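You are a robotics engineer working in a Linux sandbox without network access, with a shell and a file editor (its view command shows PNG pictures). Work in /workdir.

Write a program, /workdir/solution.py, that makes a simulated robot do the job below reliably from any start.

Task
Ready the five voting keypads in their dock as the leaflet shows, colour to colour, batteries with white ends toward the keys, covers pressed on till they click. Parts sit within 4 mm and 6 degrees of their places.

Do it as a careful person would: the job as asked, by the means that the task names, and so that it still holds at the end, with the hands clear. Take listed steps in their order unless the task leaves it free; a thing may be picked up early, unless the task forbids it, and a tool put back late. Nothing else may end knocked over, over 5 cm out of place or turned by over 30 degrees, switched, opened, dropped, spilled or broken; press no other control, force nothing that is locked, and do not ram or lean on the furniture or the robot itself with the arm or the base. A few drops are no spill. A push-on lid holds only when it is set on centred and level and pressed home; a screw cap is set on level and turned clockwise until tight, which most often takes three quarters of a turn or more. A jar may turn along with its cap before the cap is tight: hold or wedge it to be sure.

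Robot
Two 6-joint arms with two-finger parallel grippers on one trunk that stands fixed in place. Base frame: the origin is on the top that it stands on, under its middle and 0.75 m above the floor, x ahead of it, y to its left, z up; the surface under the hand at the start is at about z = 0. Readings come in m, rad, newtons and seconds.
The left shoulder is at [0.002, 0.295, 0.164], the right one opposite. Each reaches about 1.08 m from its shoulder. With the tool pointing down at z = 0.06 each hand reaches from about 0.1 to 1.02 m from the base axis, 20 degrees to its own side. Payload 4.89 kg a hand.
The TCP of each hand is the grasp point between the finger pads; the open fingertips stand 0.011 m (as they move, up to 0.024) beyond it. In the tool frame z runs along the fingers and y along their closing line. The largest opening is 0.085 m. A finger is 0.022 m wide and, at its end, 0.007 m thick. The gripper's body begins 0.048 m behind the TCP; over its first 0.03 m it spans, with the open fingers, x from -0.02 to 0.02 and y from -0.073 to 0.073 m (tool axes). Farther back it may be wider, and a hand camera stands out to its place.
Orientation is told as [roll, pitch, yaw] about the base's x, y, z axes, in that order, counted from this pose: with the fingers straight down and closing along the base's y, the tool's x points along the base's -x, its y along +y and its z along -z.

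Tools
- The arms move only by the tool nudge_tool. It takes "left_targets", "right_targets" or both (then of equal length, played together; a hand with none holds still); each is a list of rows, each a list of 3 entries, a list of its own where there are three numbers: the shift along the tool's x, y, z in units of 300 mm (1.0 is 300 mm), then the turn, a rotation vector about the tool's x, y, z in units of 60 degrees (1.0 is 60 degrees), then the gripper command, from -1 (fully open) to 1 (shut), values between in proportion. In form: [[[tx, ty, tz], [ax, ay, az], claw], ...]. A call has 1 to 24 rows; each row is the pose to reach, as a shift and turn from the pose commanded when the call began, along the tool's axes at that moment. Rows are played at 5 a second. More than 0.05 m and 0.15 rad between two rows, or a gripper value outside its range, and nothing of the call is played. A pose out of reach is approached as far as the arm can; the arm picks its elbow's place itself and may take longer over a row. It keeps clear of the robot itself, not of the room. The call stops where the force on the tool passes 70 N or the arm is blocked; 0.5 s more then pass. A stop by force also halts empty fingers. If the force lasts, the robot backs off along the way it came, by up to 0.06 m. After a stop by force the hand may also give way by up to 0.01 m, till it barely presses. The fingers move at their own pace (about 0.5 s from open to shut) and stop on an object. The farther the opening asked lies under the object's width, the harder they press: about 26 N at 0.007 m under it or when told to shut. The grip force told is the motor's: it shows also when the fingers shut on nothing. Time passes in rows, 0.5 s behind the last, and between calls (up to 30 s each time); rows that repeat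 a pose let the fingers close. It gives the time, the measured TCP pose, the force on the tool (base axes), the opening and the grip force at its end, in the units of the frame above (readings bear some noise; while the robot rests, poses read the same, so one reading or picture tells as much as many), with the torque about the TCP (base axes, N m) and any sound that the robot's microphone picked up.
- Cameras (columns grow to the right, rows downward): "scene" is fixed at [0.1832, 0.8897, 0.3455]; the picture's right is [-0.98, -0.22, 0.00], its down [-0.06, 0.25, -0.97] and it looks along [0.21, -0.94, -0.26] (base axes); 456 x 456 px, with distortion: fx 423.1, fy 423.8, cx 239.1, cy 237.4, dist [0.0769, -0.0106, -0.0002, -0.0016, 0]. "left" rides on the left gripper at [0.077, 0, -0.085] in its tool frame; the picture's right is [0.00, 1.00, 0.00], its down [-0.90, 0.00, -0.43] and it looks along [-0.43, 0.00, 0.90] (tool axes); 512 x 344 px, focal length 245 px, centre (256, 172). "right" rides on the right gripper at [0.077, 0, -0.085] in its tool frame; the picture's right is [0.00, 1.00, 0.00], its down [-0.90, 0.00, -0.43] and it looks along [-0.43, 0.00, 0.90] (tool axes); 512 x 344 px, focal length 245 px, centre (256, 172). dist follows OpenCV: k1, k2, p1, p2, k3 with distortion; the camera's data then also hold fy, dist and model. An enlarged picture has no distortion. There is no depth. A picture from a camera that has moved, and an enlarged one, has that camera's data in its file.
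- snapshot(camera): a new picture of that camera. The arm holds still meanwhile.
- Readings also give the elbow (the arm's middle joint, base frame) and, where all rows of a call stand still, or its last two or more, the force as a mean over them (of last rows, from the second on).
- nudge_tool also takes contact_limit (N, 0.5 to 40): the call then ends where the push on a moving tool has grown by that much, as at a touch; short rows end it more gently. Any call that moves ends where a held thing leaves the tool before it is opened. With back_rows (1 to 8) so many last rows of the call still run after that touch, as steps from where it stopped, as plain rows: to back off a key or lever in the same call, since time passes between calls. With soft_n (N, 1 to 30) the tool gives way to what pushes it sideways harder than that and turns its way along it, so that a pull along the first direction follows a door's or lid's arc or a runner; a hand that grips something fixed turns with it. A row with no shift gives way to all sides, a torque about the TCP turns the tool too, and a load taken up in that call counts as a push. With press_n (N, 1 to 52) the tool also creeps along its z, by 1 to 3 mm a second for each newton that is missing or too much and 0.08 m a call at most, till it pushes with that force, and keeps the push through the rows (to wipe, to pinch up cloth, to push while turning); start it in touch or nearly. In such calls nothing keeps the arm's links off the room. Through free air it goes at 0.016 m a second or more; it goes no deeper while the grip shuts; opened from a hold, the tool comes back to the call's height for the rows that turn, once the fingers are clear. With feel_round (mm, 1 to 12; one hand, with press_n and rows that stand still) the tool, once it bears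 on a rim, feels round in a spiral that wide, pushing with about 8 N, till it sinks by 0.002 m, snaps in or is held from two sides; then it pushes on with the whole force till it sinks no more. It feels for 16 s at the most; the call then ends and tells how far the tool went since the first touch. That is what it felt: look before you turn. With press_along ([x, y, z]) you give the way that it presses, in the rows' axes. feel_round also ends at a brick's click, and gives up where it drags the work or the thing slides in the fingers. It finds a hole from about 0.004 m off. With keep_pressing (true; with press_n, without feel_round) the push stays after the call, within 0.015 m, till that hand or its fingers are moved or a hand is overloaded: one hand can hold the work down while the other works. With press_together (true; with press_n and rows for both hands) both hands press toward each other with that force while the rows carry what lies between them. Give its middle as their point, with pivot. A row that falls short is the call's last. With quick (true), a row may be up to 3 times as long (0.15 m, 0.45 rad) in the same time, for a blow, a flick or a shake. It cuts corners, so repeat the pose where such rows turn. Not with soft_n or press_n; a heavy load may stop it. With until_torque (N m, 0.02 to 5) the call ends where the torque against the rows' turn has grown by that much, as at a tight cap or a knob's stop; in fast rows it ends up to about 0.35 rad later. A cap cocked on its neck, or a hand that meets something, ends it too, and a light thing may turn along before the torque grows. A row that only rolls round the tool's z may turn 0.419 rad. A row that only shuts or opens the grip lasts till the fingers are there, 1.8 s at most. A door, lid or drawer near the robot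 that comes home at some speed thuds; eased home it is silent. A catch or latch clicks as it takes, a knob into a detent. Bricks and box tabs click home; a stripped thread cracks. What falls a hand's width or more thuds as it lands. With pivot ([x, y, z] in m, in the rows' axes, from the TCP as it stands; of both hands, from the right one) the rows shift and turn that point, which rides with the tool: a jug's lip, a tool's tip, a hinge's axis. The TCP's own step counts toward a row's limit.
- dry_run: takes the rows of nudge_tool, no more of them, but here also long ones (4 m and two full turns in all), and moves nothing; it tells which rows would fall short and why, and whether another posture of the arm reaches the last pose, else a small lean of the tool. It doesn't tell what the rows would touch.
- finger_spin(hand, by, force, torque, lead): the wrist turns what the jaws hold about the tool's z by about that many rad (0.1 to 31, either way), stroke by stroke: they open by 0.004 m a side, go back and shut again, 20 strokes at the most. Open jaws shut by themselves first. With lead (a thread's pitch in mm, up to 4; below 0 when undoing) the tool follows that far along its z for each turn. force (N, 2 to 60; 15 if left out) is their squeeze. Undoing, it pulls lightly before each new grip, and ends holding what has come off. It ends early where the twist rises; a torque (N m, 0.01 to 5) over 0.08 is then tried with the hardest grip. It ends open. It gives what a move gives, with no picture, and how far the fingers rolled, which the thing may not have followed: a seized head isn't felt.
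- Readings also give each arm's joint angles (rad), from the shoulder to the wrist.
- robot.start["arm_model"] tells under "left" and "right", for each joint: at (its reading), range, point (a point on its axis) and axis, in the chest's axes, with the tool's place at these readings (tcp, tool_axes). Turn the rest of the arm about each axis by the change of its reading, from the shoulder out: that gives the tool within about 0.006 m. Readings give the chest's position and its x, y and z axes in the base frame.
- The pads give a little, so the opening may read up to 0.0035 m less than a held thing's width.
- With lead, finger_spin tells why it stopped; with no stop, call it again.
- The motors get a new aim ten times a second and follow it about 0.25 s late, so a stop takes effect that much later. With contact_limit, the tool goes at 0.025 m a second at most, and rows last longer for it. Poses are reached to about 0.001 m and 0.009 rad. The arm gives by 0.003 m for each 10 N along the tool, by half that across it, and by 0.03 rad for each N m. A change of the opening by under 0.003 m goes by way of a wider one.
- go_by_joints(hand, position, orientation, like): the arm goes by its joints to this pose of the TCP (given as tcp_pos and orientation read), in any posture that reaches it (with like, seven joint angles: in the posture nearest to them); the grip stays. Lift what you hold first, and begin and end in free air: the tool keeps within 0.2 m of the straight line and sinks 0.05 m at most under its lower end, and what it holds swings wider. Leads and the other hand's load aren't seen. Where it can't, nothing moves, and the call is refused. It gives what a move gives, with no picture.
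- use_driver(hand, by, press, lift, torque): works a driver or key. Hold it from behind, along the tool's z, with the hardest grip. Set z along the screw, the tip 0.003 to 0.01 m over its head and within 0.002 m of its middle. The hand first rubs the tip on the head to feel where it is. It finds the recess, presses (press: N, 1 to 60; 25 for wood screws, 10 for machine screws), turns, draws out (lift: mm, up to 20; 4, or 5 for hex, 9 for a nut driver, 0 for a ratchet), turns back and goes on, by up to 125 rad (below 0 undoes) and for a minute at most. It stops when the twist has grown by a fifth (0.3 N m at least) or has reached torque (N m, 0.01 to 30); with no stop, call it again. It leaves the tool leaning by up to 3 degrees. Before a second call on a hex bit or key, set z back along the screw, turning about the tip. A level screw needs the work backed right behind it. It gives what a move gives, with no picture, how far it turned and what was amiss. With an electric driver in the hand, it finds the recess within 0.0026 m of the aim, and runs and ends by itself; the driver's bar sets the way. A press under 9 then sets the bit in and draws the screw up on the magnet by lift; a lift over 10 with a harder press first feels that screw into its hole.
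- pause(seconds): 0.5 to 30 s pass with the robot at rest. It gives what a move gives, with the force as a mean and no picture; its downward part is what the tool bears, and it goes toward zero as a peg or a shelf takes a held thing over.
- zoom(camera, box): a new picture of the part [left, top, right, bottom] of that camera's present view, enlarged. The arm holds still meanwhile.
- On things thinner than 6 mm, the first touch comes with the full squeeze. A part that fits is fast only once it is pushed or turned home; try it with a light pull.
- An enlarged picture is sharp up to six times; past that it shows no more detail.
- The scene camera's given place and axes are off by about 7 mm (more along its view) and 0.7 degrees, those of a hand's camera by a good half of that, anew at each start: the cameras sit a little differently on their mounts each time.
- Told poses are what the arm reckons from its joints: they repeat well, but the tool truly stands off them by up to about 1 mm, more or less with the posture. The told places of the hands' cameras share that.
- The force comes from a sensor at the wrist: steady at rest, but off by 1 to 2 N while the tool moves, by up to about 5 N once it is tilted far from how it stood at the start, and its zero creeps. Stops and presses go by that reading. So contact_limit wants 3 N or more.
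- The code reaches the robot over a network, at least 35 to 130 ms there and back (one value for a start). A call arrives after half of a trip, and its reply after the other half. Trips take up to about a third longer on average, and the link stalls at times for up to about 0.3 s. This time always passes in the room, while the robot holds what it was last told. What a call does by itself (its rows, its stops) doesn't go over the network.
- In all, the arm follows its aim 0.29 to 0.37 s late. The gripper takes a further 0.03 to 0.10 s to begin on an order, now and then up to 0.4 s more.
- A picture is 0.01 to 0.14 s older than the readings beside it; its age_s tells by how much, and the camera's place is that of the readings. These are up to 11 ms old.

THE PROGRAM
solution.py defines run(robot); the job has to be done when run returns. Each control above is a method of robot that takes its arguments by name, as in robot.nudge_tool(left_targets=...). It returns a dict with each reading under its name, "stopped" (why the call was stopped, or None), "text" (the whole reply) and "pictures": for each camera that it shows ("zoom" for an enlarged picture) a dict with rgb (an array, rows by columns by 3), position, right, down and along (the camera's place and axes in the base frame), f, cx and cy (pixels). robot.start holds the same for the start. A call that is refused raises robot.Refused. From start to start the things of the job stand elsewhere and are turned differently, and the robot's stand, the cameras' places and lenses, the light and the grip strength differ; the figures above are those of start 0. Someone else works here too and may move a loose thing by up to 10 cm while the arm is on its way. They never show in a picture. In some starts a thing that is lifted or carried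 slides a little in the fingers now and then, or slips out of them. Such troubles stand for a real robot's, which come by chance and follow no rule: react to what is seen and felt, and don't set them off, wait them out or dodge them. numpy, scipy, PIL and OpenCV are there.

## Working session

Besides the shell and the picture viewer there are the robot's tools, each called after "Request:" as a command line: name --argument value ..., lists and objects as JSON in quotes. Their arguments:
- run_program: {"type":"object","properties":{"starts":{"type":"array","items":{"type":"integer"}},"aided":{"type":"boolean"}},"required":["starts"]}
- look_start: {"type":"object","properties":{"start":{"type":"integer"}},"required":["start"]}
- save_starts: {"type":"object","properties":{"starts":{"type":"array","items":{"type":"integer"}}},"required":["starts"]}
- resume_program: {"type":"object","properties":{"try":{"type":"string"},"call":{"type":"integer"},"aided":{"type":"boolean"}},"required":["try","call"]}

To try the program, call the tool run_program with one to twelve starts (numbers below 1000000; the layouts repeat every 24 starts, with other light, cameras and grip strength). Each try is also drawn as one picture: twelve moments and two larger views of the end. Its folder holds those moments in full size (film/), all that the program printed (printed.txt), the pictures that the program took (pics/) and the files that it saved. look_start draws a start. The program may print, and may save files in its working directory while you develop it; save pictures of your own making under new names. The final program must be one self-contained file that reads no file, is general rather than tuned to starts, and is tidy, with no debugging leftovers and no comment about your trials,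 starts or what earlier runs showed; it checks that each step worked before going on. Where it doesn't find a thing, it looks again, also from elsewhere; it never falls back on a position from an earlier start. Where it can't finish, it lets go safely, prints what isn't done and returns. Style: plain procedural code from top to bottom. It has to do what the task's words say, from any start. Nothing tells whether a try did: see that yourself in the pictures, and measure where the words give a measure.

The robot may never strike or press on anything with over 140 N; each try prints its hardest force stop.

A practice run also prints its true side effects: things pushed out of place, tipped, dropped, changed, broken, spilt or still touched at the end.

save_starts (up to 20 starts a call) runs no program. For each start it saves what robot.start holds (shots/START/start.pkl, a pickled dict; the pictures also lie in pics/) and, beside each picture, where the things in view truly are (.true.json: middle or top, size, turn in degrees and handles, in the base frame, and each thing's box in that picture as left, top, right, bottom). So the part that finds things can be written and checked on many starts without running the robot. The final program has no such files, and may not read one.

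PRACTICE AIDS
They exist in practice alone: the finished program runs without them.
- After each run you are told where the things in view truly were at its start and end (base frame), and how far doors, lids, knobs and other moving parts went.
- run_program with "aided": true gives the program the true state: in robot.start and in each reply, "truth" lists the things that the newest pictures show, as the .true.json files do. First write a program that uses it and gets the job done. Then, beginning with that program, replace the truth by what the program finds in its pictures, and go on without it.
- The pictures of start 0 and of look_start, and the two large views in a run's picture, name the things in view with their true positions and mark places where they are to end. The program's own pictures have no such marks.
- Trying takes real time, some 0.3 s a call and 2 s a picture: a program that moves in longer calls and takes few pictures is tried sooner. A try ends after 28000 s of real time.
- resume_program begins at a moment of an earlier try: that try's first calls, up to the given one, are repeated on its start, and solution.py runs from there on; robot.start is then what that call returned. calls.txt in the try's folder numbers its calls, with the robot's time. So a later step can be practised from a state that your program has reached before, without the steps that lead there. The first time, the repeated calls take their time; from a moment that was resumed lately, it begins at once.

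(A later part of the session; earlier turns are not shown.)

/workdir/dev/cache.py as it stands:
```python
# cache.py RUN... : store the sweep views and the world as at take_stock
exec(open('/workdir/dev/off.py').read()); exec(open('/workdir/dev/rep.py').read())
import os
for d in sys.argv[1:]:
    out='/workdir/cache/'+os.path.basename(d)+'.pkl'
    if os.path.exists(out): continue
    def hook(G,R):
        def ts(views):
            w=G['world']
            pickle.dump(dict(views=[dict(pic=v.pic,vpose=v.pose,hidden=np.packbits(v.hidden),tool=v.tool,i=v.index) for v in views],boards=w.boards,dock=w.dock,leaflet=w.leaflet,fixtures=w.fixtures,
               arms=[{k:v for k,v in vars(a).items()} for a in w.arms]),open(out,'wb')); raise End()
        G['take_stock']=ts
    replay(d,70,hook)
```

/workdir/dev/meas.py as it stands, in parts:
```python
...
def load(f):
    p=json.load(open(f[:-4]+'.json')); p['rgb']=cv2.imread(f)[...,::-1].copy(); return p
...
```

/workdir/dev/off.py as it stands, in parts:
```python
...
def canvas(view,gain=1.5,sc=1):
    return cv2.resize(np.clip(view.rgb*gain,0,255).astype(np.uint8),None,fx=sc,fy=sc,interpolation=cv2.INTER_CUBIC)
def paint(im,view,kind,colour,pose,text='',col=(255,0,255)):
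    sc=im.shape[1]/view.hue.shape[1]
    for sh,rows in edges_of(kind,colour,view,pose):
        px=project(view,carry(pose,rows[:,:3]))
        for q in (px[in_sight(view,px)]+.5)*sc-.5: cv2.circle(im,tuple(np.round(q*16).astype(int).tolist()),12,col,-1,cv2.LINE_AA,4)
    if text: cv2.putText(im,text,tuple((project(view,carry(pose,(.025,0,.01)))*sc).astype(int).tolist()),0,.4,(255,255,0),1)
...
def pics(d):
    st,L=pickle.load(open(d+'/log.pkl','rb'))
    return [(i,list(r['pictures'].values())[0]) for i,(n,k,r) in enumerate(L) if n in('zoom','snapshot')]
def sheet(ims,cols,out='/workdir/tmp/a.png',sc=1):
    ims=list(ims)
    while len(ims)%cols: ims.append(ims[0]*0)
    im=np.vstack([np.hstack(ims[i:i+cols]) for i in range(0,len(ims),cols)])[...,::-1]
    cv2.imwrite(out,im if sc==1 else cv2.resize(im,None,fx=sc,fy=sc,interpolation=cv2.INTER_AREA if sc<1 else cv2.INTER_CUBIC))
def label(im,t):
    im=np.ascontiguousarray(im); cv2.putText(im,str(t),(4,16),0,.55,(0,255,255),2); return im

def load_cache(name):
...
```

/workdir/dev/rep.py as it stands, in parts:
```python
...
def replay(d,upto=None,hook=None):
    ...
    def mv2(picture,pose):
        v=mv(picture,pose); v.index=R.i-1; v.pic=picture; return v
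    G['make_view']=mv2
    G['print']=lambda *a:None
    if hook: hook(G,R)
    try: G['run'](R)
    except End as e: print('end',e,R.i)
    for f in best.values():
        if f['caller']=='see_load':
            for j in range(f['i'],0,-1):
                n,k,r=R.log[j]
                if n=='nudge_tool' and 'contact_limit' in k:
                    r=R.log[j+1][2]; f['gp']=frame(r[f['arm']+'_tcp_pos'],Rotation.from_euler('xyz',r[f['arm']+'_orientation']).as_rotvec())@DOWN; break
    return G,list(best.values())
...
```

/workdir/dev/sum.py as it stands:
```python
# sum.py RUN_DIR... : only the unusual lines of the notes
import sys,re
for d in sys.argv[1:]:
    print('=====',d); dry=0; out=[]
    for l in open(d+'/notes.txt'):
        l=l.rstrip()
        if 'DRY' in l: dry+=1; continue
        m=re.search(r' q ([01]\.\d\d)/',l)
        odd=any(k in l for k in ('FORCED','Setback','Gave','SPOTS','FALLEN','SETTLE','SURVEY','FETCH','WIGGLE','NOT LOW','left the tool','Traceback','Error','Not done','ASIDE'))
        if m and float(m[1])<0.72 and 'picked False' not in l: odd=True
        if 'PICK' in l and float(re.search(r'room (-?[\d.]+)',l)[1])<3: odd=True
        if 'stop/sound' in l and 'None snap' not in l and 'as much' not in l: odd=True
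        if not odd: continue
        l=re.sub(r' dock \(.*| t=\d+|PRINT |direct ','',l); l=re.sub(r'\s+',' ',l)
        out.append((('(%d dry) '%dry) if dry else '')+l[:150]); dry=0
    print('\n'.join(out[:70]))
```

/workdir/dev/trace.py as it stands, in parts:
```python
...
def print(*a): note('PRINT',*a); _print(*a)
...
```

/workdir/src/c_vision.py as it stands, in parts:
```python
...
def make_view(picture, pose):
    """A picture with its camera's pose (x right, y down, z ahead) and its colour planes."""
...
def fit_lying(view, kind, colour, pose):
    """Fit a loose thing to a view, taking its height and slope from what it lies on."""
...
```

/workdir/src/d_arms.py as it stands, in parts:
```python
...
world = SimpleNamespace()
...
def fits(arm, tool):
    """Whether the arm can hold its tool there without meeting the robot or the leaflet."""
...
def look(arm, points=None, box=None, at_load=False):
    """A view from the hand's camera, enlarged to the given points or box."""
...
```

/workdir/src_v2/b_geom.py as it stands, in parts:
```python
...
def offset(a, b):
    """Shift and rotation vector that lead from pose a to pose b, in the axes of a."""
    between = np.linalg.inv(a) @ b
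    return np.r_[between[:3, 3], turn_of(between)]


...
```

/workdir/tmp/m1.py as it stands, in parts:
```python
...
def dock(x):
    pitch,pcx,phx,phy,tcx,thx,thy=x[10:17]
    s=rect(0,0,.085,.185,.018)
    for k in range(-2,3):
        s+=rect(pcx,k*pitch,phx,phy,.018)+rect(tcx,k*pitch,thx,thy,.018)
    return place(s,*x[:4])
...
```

View /workdir/tmp/a.png

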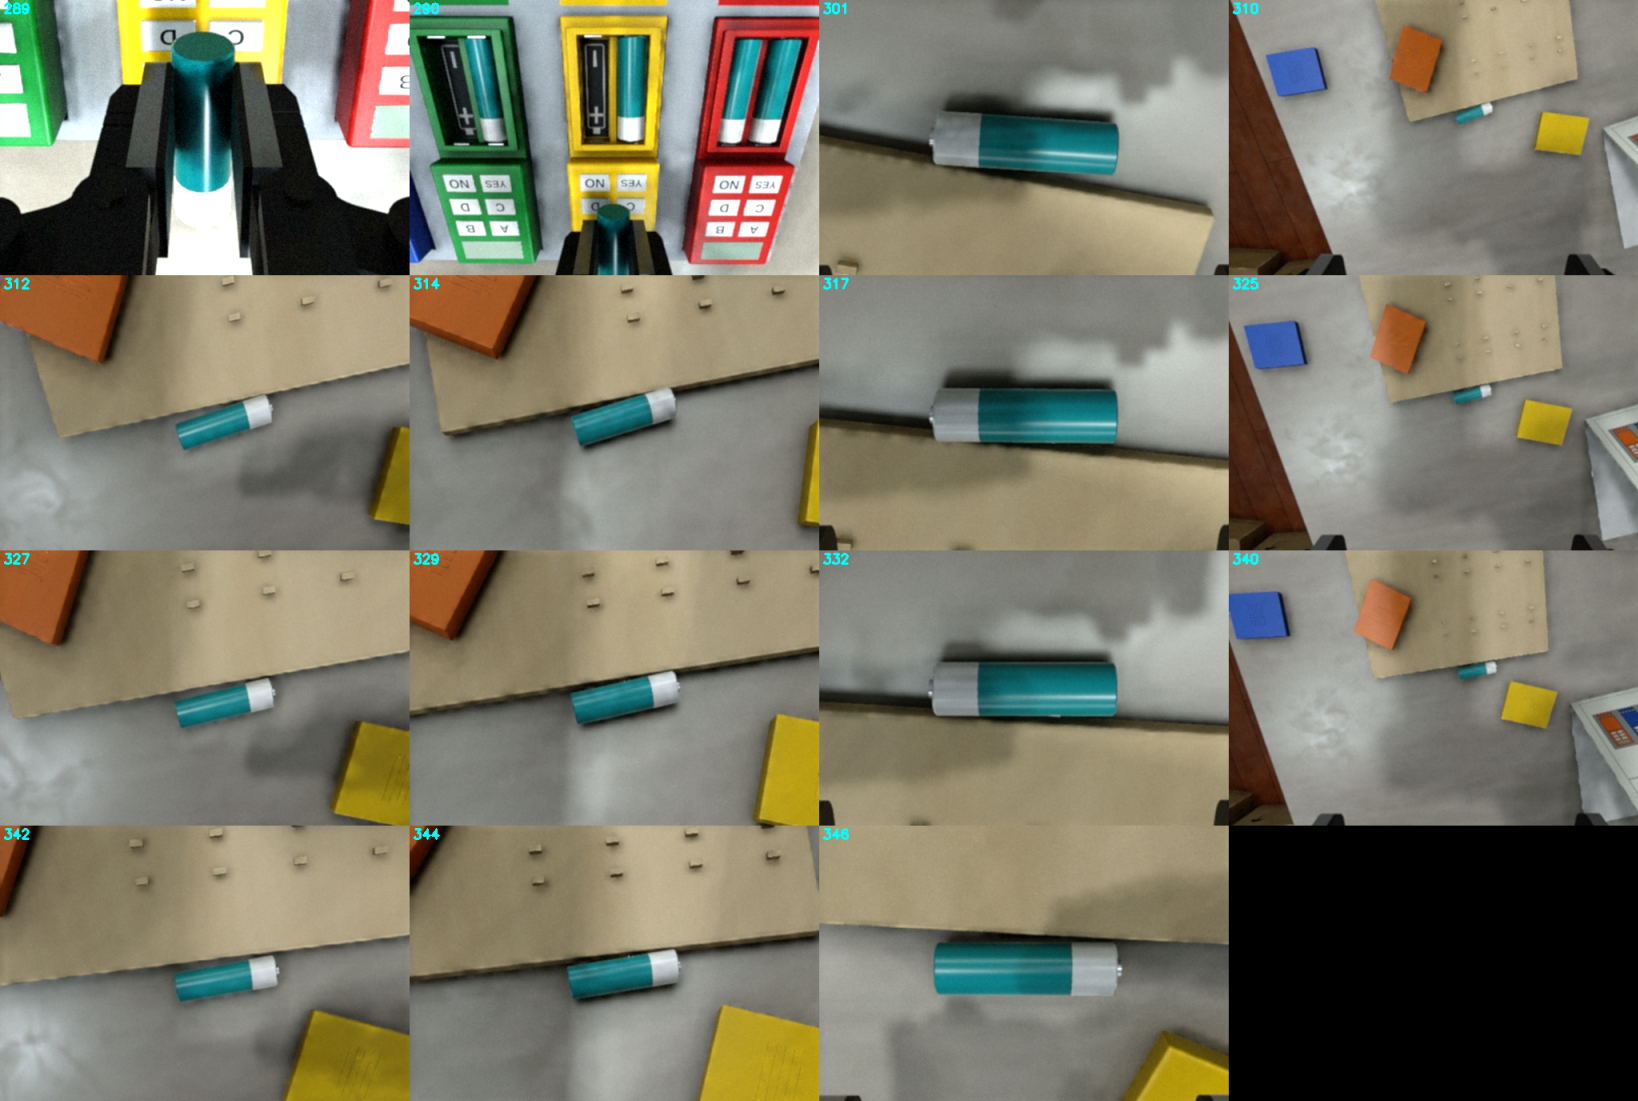

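```bash
cd /workdir && grep -E "PICK (battery|orange cover)|STOCK|REVIEW" runs/018_start117/notes.txt | cut -c1-135 | sed 's/ grip.*//' | head -30; python3 dev/sum.py runs/018_start{96,102,103,107,113,116,99,100,104} | cut -c1-160
```

```text
[52] STOCK missing [] dock (305.0 56.1 -1.1|-0.2 0.3 -89.3)
[140] PICK battery -> ('red', 1) right cost 0.0 room 7.0 direct  (192.6 -148.4 -0.0|0.0 -0.7 145.6)
[163] PICK battery -> ('yellow', 1) right cost 0.0 room 7.0 direct  (505.9 -78.7 -0.0|-0.0 -0.9 38.9)
[181] PICK battery -> ('green', 1) right cost 0.0 room 7.0 direct  (528.0 -177.2 -0.0|-0.0 -0.2 155.6)
[201] PICK battery -> ('blue', 1) right cost 0.0 room 7.0 direct  (621.4 -533.7 -0.0|-0.0 0.0 -103.1)
[221] PICK battery -> ('orange', 1) right cost 0.3 room 7.0 direct  (286.2 -273.6 8.0|0.0 -0.8 -153.4)
[246] PICK battery -> ('red', -1) right cost 0.3 room 7.0 direct  (295.4 -446.7 8.0|0.0 -0.0 -125.4)
[248] PICK battery -> ('red', -1) right cost 0.7 room 7.0 direct  (358.0 -280.1 8.0|-0.0 -0.2 -176.4)
[266] PICK battery -> ('yellow', -1) right cost 2.2 room 7.0 direct  (295.4 -446.7 8.0|0.0 -0.0 -125.4)
[268] PICK battery -> ('yellow', -1) right cost 3.9 room 7.0 direct  (295.4 -446.7 8.0|0.0 -0.0 -125.4)
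[271] PICK battery -> ('yellow', -1) right cost 3.9 room 7.0 direct  (295.4 -446.7 8.0|0.0 -0.0 -125.4)
[273] PICK battery -> ('yellow', -1) right cost 4.2 room 7.0 direct  (295.4 -446.7 8.0|0.0 -0.0 -125.4)
[275] PICK battery -> ('yellow', -1) right cost 4.2 room 7.0 direct  (295.4 -446.7 8.0|0.0 -0.0 -125.4)
[277] PICK battery -> ('yellow', -1) right cost 4.5 room 7.0 direct  (295.4 -446.7 8.0|0.0 -0.0 -125.4)
[279] PICK battery -> ('yellow', -1) right cost 4.5 room 7.0 direct  (295.4 -446.7 8.0|0.0 -0.0 -125.4)
[300] PICK battery -> ('green', -1) right cost 9.2 room 4.7 FETCH  (596.9 -416.2 -0.0|0.0 -1.4 100.6)
[311] REVIEW missing [('battery', 'teal')] dock (305.1 55.6 -0.6|-0.4 0.2 -89.2)
[315] PICK battery -> ('green', -1) right cost 9.8 room 5.4 FETCH fallen (594.8 -387.0 0.1|-0.0 -1.9 95.7)
[326] REVIEW missing [('battery', 'teal')] dock (305.1 55.6 -0.6|-0.4 0.2 -89.2)
[330] PICK battery -> ('green', -1) right cost 10.4 room 4.7 FETCH fallen (595.1 -365.4 0.7|0.1 -1.1 93.6)
[341] REVIEW missing [('battery', 'teal')] dock (305.1 55.6 -0.6|-0.4 0.2 -89.2)
[345] PICK battery -> ('green', -1) right cost 10.1 room 3.7 FETCH fallen (595.3 -339.6 0.5|0.0 0.6 93.2)
[356] PICK battery -> ('green', -1) right cost 0.5 room 4.4 direct  (575.0 -220.0 0.0|0.0 0.0 -177.0)
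[373] PICK battery -> ('blue', -1) right cost 116.8 room -0.7 direct  (379.0 -138.4 -0.0|-0.0 0.1 18.6)
[377] REVIEW missing [('battery', 'teal')] dock (305.1 55.6 -0.6|-0.4 0.2 -89.2)
[381] PICK battery -> ('blue', -1) right cost 0.0 room 7.0 direct fallen (400.5 -178.0 -0.2|0.1 -3.4 177.3)
[405] PICK battery -> ('orange', -1) right cost 0.3 room 7.0 direct  (366.7 -142.0 -0.0|-0.0 -0.5 -164.7)
[523] REVIEW missing [('cover', 'orange')] dock (305.1 55.6 -0.6|-0.4 0.2 -89.2)
[538] PICK orange cover -> ('orange', 0) right cost 0.4 room 7.0 direct fallen (515.0 -445.2 9.0|-0.2 -2.8 -33.2)
===== runs/018_start96
[115] Setback: the orange keypad was not gripped.
[117] SPOTS keypad orange [[335.76 328.38 20. ]]
[121] FALLEN keypad orange ('(329.8 316.9 8.5|-0.3 0.3 -96.5)', '0.97') q 0.97/60
(10 dry) [407] PICK blue cover -> ('blue', 0) right cost 10.2 room 7.0 FETCH (300.3 -515.1 -0.1|-0.9 0.1 64.6) grip (2.2 0.0 25.2|180.0 -11.5 180.0)
[415] ASIDE
(1 dry) [449] PICK red cover -> ('red', 0) left cost 10.7 room 3.2 FETCH (263.2 -325.3 7.6|-6.0 4.5 18.5) grip (-21.2 0.0 27.0|180.0 11.5 180.0)
[458] ASIDE
(2 dry) [469] PICK red cover -> ('red', 0) left cost 10.2 room 7.0 FETCH (175.0 -320.0 0.0|0.0 0.0 -71.0) grip (-2.2 0.0 25.2|180.0 11.5 180.0)
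(1 dry) [471] PICK red cover -> ('red', 0) left cost 10.8 room 7.0 FETCH (175.0 -320.0 0.0|0.0 0.0 -71.0) grip (0.0 0.0 20.2|180.0 0.0 90.0)
[479] ASIDE
===== runs/018_start102
[106] WIGGLE 0.0015 [0.2 0.16 8.3 ] [-0.5 1.9 3.5] tipz 20.7
[108] PICK yellow keypad -> ('yellow', 0) right cost 8.4 room 7.0 FETCH (232.6 483.0 9.8|0.4 -0.0 -56.5) grip (14.2 0.0 34.8|180.0 -11.5 180.0)
[122] ASIDE
[237] inhand [-0.39 -0.08 -0.66 -0. 5.84 -2.91] q 0.68/51
(7 dry) [333] PICK battery -> ('orange', -1) right cost 5.9 room 1.9 (514.2 -52.1 -0.0|0.0 -0.4 -176.0) grip (-14.0 0.0 26.8|180.0 0.0 180.0)
[434] keypad [-0.23 -0.21 -0.08 -2.42 -0.65 0.18] q 0.70/1
[437] WIGGLE 0.0015 [ 0.76 -0.7 2.89] [3.2 0.3 0.9] tipz 26.7 snap
===== runs/018_start103
[68] WIGGLE 0.0015 [0.68 0.16 8.41] [-1.1 0.9 3.3] tipz 21.1
[85] WIGGLE 0.0015 [0.09 0.02 9.4 ] [-2.9 0. 3.8] tipz 23.5
[99] WIGGLE 0.0015 [0.1 0.2 8.9] [-1. -0.6 3.1] tipz 20.1
[310] PICK battery -> ('orange', -1) left cost 7.5 room 7.0 FETCH (643.2 -164.7 -0.0|0.0 -0.8 6.6) grip (0.0 0.0 23.6|180.0 0.0 -90.0)
[317] ASIDE
[408] WIGGLE 0.0015 [ 0.26 -0.45 2.8 ] [-0.8 -1.5 2.5] tipz 26.6 snap
===== runs/018_start107
[76] WIGGLE 0.0015 [ 0.17 -0.25 5.9 ] [-1.9 0.7 0.5] tipz 21.9
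[149] picked True [ 1.82 -1.14 -0.07 0.08 19.3 2.86] q 0.67/2 w 13.9
===== runs/018_start113
[319] PICK battery -> ('orange', -1) left cost 9.0 room 7.0 FETCH (137.0 -296.6 -0.0|-0.0 -0.0 171.9) grip (-9.8 0.0 28.5|180.0 11.5 180.0)
(1 dry) [326] PICK battery -> ('orange', -1) left cost 9.6 room 7.0 FETCH (137.0 -296.6 -0.0|-0.0 -0.0 171.9) grip (-9.8 0.0 28.5|180.0 -11.5 -0.0)
(1 dry) [328] PICK battery -> ('orange', -1) left cost 11.4 room 7.0 FETCH (137.0 -296.6 -0.0|-0.0 -0.0 171.9) grip (-16.8 0.0 28.5|180.0 11.5 180.0)
[336] ASIDE
[425] inhand [ -2.23 -0.83 0.25 -5.43 -88. -4.19] q 0.71/51
[429] WIGGLE 0.0015 [-0.29 0.49 3.09] [-3.9 1.4 5.4] tipz 30.7
[436] PICK blue cover -> ('blue', 0) left cost 8.7 room 7.0 FETCH (221.8 -470.4 4.8|-5.3 -6.7 47.8) grip (2.2 -0.0 25.2|180.0 11.5 -0.0)
(1 dry) [444] PICK blue cover -> ('blue', 0) left cost 9.8 room 7.0 FETCH (221.8 -470.4 4.8|-5.3 -6.7 47.8) grip (12.2 -0.0 25.2|180.0 11.5 -0.0)
[447] PICK blue cover -> ('blue', 0) left cost 11.0 room 7.0 FETCH (222.3 -469.7 5.9|-2.4 -14.6 47.1) grip (14.5 -0.0 26.1|180.0 22.9 -0.0)
[456] picked True [-0.24 -0.04 0.39 7.18 -1.13 -9.74] q 0.64/2 w 50.0
[456] ASIDE
(1 dry) [473] picked True [ 0.94 -0.27 0.63 3.73 -2.15 25.72] q 0.57/2 w 50.0
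===== runs/018_start116
[99] WIGGLE 0.0015 [-0.04 0. 8.7 ] [-1.8 0.8 3.3] tipz 20.9
[124] PICK yellow keypad -> ('yellow', 0) right cost 9.5 room 7.0 FETCH (225.3 429.8 8.4|1.2 6.2 -162.6) grip (-20.0 0.0 29.0|180.0 0.0 180.0)
[133] ASIDE
[310] PICK battery -> ('blue', -1) right cost 118.4 room -0.8 (361.8 -349.3 8.0|0.0 -0.2 -167.5) grip (14.0 0.0 28.5|180.0 0.0 180.0)
[335] Setback: the battery is not where it was.
[337] SPOTS battery teal []
[339] SPOTS battery teal []
[339] SURVEY 0
[357] SPOTS battery teal [[ 646.78 -325.53 20. ]
[361] FALLEN battery teal ('(656.1 -324.6 -0.2|-0.0 -0.8 27.5)', '0.85') q 0.88/60
[430] WIGGLE 0.0015 [0.3 0.71 1.47] [-0.4 -1.2 3.8] tipz 29.6
[437] Setback: the orange cover did not click in.
[440] SPOTS cover orange [[333. -77. 20.]]
[444] FALLEN cover orange ('(305.8 -77.9 26.1|-0.0 -4.2 -0.1)', '0.66') q 0.66/30
[472] PICK blue cover -> ('blue', 0) right cost 7.2 room 7.0 FETCH (265.6 -454.0 0.2|1.0 0.4 155.4) grip (-2.2 0.0 25.2|180.0 11.5 180.0)
[482] ASIDE
===== runs/018_start99
[92] stop/sound: stopped in row 12 (left hand): the held thing left the tool; the commanded pose is now the measured one None
[92] Setback: the blue keypad slipped out.
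[94] SPOTS keypad blue [[380.2 215.93 20. ]]
[98] FALLEN keypad blue ('(364.1 209.7 33.6|-0.5 0.1 -44.3)', '0.91') q 0.91/60
[329] PICK battery -> ('orange', -1) left cost 7.8 room 6.5 FETCH (655.4 -176.7 -0.0|-0.0 -1.1 -169.7) grip (9.8 0.0 28.5|180.0 -11.5 180.0)
[336] ASIDE
[416] PICK yellow cover -> ('yellow', 0) right cost 7.6 room 7.0 FETCH (557.9 -186.7 7.5|-2.5 -6.6 72.9) grip (2.2 0.0 27.0|180.0 -11.5 180.0)
[422] ASIDE
[441] PICK green cover -> ('green', 0) right cost 8.4 room 7.0 FETCH (408.4 -334.1 7.7|1.5 1.0 90.0) grip (-12.2 0.0 27.0|180.0 11.5 180.0)
[447] ASIDE
[462] inhand [ -0.15 0.13 -3.66 -1.76 -210.76 -3.21] q 0.62/51
[467] WIGGLE 0.0015 [-0.11 0.8 0.49] [-1. 1.6 4.8] tipz 31.9
===== runs/018_start100
(4 dry) [128] Setback: the yellow keypad is not where it was.
[131] SPOTS keypad yellow [[ 98.71 226.56 20. ]]
[137] FALLEN keypad yellow ('(94.9 234.6 0.2|-0.2 -0.2 83.9)', '0.92') q 0.92/60
===== runs/018_start104
[77] stop/sound: stopped in row 8 (left hand): the held thing left the tool; the commanded pose is now the measured one None
[77] Setback: the green keypad slipped out.
[80] SPOTS keypad green [[526.47 250.87 20. ]]
[84] FALLEN keypad green ('(538.8 249.9 7.9|0.3 -0.1 -32.9)', '0.99') q 0.99/60
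[110] WIGGLE 0.0015 [0.62 0.16 8.3 ] [-1.3 0.6 4.4] tipz 20.2
(1 dry) [280] stop/sound: stopped in row 2 (right hand): the held thing left the tool; the commanded pose is now the measured one None
[280] Setback: the battery slipped out.
[285] SPOTS battery teal [[ 305. -243. 20.]
[289] FALLEN battery teal ('(297.2 -242.0 8.1|-0.0 3.4 178.8)', '0.65') q 0.71/60
[296] stop/sound: stopped in row 10 (right hand): the held thing left the tool; the commanded pose is now the measured one None
[296] Setback: the battery slipped out.
[299] SPOTS battery teal [[ 539. -227. 20.]]
[303] FALLEN battery teal ('(539.6 -236.2 7.5|0.2 -0.3 -91.4)', '0.92') q 0.94/60
[360] PICK battery -> ('orange', -1) right cost 9.9 room 7.0 FETCH (100.4 -293.2 -0.0|-0.0 -0.4 143.6) grip (-0.0 -4.5 26.3|-180.0 22.9 -90.0)
(1 dry) [364] PICK battery -> ('orange', -1) left cost 11.8 room 7.0 FETCH (100.4 -293.2 -0.0|-0.0 -0.4 143.6) grip (19.7 0.0 29.2|180.0 -22.9 180.0)
(1 dry) [372] PICK battery -> ('orange', -1) left cost 11.6 room 7.0 FETCH (100.4 -293.2 -0.0|-0.0 -0.4 143.6) grip (8.7 0.0 28.8|180.0 -34.4 180.0)
(5 dry) [379] PICK battery -> ('orange', -1) left cost 12.9 room 7.0 FETCH (100.4 -293.2 -0.0|-0.0 -0.4 143.6) grip (19.7 -0.0 29.2|180.0 22.9 -0.0)
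(1 dry) [383] PICK battery -> ('orange', -1) left cost 12.9 room 7.0 FETCH (100.4 -293.2 -0.0|-0.0 -0.4 143.6) grip (-0.0 -4.5 26.3|-180.0 22.9 -90.0)
[391] ASIDE
(2 dry) [495] PICK green cover -> ('green', 0) right cost 8.8 room 5.9 FETCH (326.3 -434.1 3.2|-14.1 -0.8 177.2) grip (0.0 7.5 22.0|180.0 0.0 -90.0)
[503] ASIDE
```

```bash
cd /workdir && cat > tmp/t4.py <<'EOF'
exec(open('/workdir/dev/off.py').read())
ims=[]
for d,lo,hi in (('117',280,284),('107',142,147),('113',449,454),('113',466,471),('102',236,237),('96',108,118),('116',425,445),('99',461,463)):
    for i,p in pics('runs/018_start'+d):
        if lo<=i<hi: ims.append(label(np.clip(p['rgb']*(115/p['rgb'].mean()),0,255).astype(np.uint8),d+':%d'%i))
sheet(ims,4,sc=0.85)
EOF
python3 tmp/t4.py; grep -E "^\[(10[7-9]|11[0-5])\]" runs/018_start96/notes.txt | cut -c1-200;  grep -E "^\[(41[6-9]|4[2-6][0-9])\]" runs/018_start116/notes.txt | cut -c1-170 | head -32;  grep -E "^\[(45[5-9]|4[67][0-9])\]" runs/018_start99/notes.txt | cut -c1-170
```

```text
[107]    felt [ 0.3   0.34 -4.63] [0.6 0.1 1.6] tipz 22.1 touch 
[109] PICK orange keypad -> ('orange', 0) left cost 0.0 room 7.0 direct  (392.4 316.3 8.2|-0.2 0.5 -88.3) grip (12.0 0.0 33.0|180.0 0.0 180.0) t=190
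[113]    felt [ 0.    0.08 -9.2 ] [0.2 0.1 0.5] tipz 32.9 touch 
[115] PRINT Setback: the orange keypad was not gripped.
[417] PICK orange cover -> ('orange', 0) right cost 0.0 room 7.0 direct  (523.6 -462.3 0.2|-0.5 1.0 33.0) grip (0.0 0.0 23.4|180.0 0.0 180.0) t=680
[422]    felt [ 1.92 -0.69 -0.06] [-0.4 -0.2  0.1] tipz 6.8  
[424]   picked True [  0.27   0.75   0.97   9.02 -23.84   0.13] q 1.00/2 w 50.0
[426]   inhand [   8.58    0.      1.46    0.95 -439.78   -3.59] q 0.84/51
[427]   keypad [-0.42  0.12  0.32  0.06 -0.18  0.27] q 0.86/1
[429]    felt [ 3.45  0.06 -6.51] [ 0.6 -1.2  0.2] tipz 30.8 touch 
[430]    WIGGLE 0.0015 [0.3  0.71 1.47] [-0.4 -1.2  3.8] tipz 29.6 
[431]    press 16 [-0.62  0.11  4.13] [ 2.2 -2.3 12. ] tipz 25.6 
[435]    felt [-0.37  0.15 -4.  ] [ 0.6 -0.7  0.2] tipz 36.8 touch 
[436]    press 14 [-0.5  0.4  0.7] [-3.  -2.3 13.3] tipz 36.1 
[437] PRINT Setback: the orange cover did not click in.
[440] REVIEW missing [('cover', 'orange')] dock (340.3 69.3 -0.2|0.1 0.1 -0.2)
[440]  SPOTS cover orange [[333. -77.  20.]]
[444]  FALLEN cover orange ('(305.8 -77.9 26.1|-0.0 -4.2 -0.1)', '0.66') q 0.66/30
[444] PICK orange cover -> ('orange', 0) right cost 0.4 room 7.0 direct fallen (305.8 -77.9 26.1|-0.0 -4.2 -0.1) grip (0.0 0.0 25.2|180.0 0.0 180.0) t=727
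[448]    felt [-0.09  0.    0.12] [ 0.1 -0.7 -0.3] tipz 33.5  
[450]   picked True [-0.49 -0.26  0.25 -0.36 -7.53 -0.95] q 0.95/1 w 50.0
[452]   inhand [ 0.66  0.09 -0.81 -3.04 13.55 -1.19] q 0.75/1
[453]   keypad [ 0.42  0.62  0.08 -1.47 -0.33  1.52] q 0.95/1
[455]    stop/sound: stopped in row 5 (right hand): the force on the tool changed by as much as was asked; the commanded pose now lies on the row's line, as far along as 
[455]    felt [-0.43  0.1  -3.76] [-0.1 -0.4  1.1] tipz 29.0 touch snap
[456]    press 16 [-0.3  0.3  0.1] [-3.  -3.1 16.8] tipz 28.9 
[458] PICK yellow cover -> ('yellow', 0) right cost 0.4 room 7.0 direct  (507.5 -326.8 8.3|-1.5 -0.2 18.4) grip (0.0 0.0 25.2|180.0 0.0 180.0) t=749
[462]    felt [-0.81  0.32 -1.1 ] [-0.1 -1.4 -0.4] tipz 17.3  
[464]   picked True [-0.18  0.65  0.5  28.18 -2.34 -4.15] q 0.99/2 w 50.0
[466]   inhand [ 0.08  0.03 -0.08 -1.01 -3.12 -2.2 ] q 0.86/1
[467]   keypad [ 0.32  0.05  0.23 -1.05 -0.2  -0.23] q 0.99/1
[469]    stop/sound: stopped in row 5 (right hand): the force on the tool changed by as much as was asked; the commanded pose now lies on the row's line, as far along as 
[469]    felt [ 0.34 -0.02 -3.7 ] [-0.8 -1.2  0.3] tipz 29.4 touch snap
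[457]    felt [-0.16 -0.25  0.09] [ 0.5  0.6 -0.1] tipz 6.3  
[459]   picked True [-0.24 -0.62  0.76  1.26 -0.88  1.93] q 1.00/2 w 50.0
[462]   inhand [  -0.15    0.13   -3.66   -1.76 -210.76   -3.21] q 0.62/51
[463]   keypad [-0.4  -0.08 -0.26 -2.7  -1.83  1.51] q 1.00/1
[466]    felt [ 1.66 -0.14 -6.84] [-0.1  1.   1.5] tipz 32.4 touch 
[467]    WIGGLE 0.0015 [-0.11  0.8   0.49] [-1.   1.6  4.8] tipz 31.9 
[468]    press 16 [-0.08  0.59  5.61] [-1.  -1.  12.7] tipz 26.4 
[472]    stop/sound: stopped in row 8 (right hand): the force on the tool changed by as much as was asked; the commanded pose now lies on the row's line, as far along as 
[472]    felt [-0.34  0.66 -1.7 ] [-0.1  0.1  0.2] tipz 34.5 touch snap
[473]    press 14 [-0.1   0.09  0.9 ] [-2.6 -4.  14.3] tipz 33.6 
[475] PRINT All five keypads are ready in their dock.
```

View /workdir/tmp/a.png

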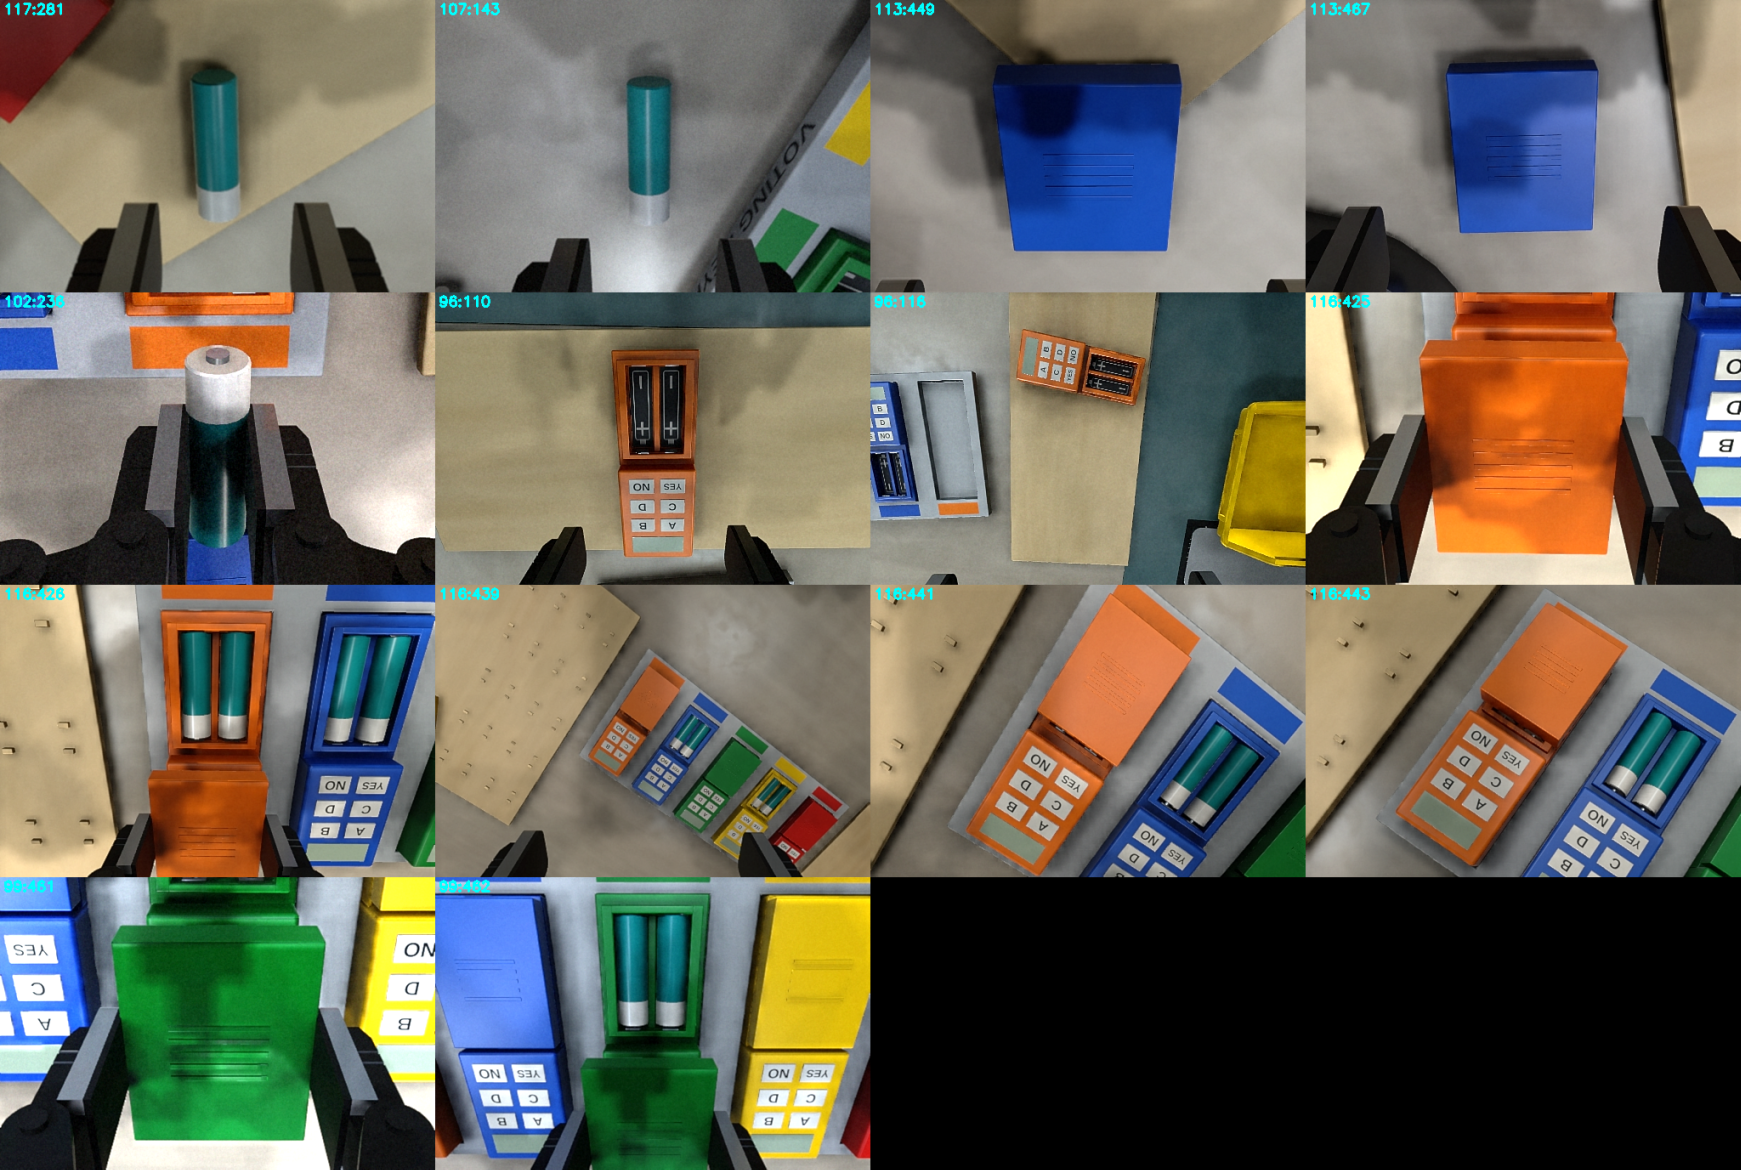

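```bash
cd /workdir && mkdir -p fits
cat > dev/fits.py <<'EOF'
# fits.py RUN... : store the inputs and results of refit (hover) and see_load
exec(open('/workdir/dev/off.py').read()); exec(open('/workdir/dev/rep.py').read())
import os,copy
for d in sys.argv[1:]:
    out='/workdir/fits/'+os.path.basename(d)+'.pkl'
    if os.path.exists(out): continue
    recs=[]
    def hook(G,R):
        last=[None]; look=G['look']; w=G['world']
        def lk(*a,**k): last[0]=look(*a,**k); return last[0]
        G['look']=lk
        def pack(v): return dict(pic=v.pic,vpose=v.pose,hidden=np.packbits(v.hidden),tool=v.tool,i=v.index,arm=v.arm.name,run=os.path.basename(d),boards=w.boards,dock=w.dock.copy(),things=copy.deepcopy(w.things))
        rf,sl=G['refit'],G['see_load']
        def rf2(view,thing):
            before=copy.deepcopy(thing); r=rf(view,thing)
            if sys._getframe(1).f_code.co_name=='pick': recs.append(dict(pack(view),what='hover',thing=before,result=r))
            return r
        def sl2(arm):
            before=copy.deepcopy(arm.load)
            try: sl(arm)
            finally: recs.append(dict(pack(last[0]),what='load',load=before,result=arm.load.in_hand))
        G['refit'],G['see_load']=rf2,sl2
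    replay(d,None,hook)
    pickle.dump(recs,open(out,'wb')); print(d,len(recs),flush=True)
EOF
export OMP_NUM_THREADS=1; (timeout 1500 python3 dev/fits.py runs/018_start{116,113,117,107,102,100,103} runs/017_start81 >tmp/f1.txt 2>&1 &) ; timeout 570 python3 dev/fits.py runs/018_start{99,96,104,109} runs/016_start{73,95} runs/017_start74; cat tmp/f1.txt
```

```text
runs/018_start99 44
runs/018_start96 44
runs/018_start104 46
runs/018_start109 36
runs/016_start73 40
runs/016_start95 40
runs/017_start74 58
runs/018_start116 45
runs/018_start113 43
runs/018_start117 45
runs/018_start107 40
runs/018_start102 41
runs/018_start100 41
runs/018_start103 41
runs/017_start81 61
```

```bash
cd /workdir && cat >> dev/off.py <<'EOF'

def load_fits(what,kind=None):
    for f in sorted(glob.glob('/workdir/fits/*.pkl')):
        for r in pickle.load(open(f,'rb')):
            t=r['thing'] if r['what']=='hover' else r['load'].thing
            if r['what']==what and kind in (None,t.kind):
                v=make_view(r['pic'],r['vpose']); v.hidden=np.unpackbits(r['hidden'])[:v.hue.size].reshape(v.hue.shape).copy(); v.tool=r['tool']
                world.boards,world.dock,world.things=r['boards'],r['dock'],r['things']; r['tag']='%s:%d'%(r['run'][9:],r['i'])
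                yield r,v,t
EOF
cat > tmp/t5.py <<'EOF'
exec(open('/workdir/dev/off.py').read())
ims=[]
for r,v,t in load_fits('hover'):
    if r['result'] is None or t.fallen: continue
    f=fit_lying(v,t.kind,t.colour,t.pose)
    if f.quality<0.8:
        im=canvas(v,115/v.rgb.mean()); paint(im,v,t.kind,t.colour,t.pose,col=(255,255,0)); paint(im,v,t.kind,t.colour,f.pose); ims.append(label(im,r['tag']+' %.2f'%f.quality)); print(r['tag'],t.kind,'%.2f'%f.quality,offset(t.pose,f.pose)*1000)
sheet(ims[:12],4,sc=0.9)
EOF
timeout 500 python3 tmp/t5.py
```

```text
74:764 cover 0.79 [ -1.878  -0.099   0.86   25.626 -70.763   6.807]
104:467 cover 0.75 [ -1.26   -0.188   0.878  -0.506 -73.071  -1.559]
107:143 battery 0.65 [ 1.823 -1.137 -0.07   0.081 19.296  2.856]
113:206 battery 0.77 [ 0.616 -2.959 -0.001  0.002  1.299 -1.31 ]
113:285 battery 0.73 [-1.529  0.742 -0.02  -0.02  -4.451 -6.516]
113:446 cover 0.60 [   1.023    0.064    1.021   48.703 -136.692  -20.304]
113:449 cover 0.64 [-0.243 -0.04   0.388  7.178 -1.127 -9.741]
113:467 cover 0.57 [ 0.941 -0.265  0.63   3.725 -2.149 25.722]
117:281 battery 0.60 [ 0.713  0.127 -0.028  0.136 -6.121 37.644]
```

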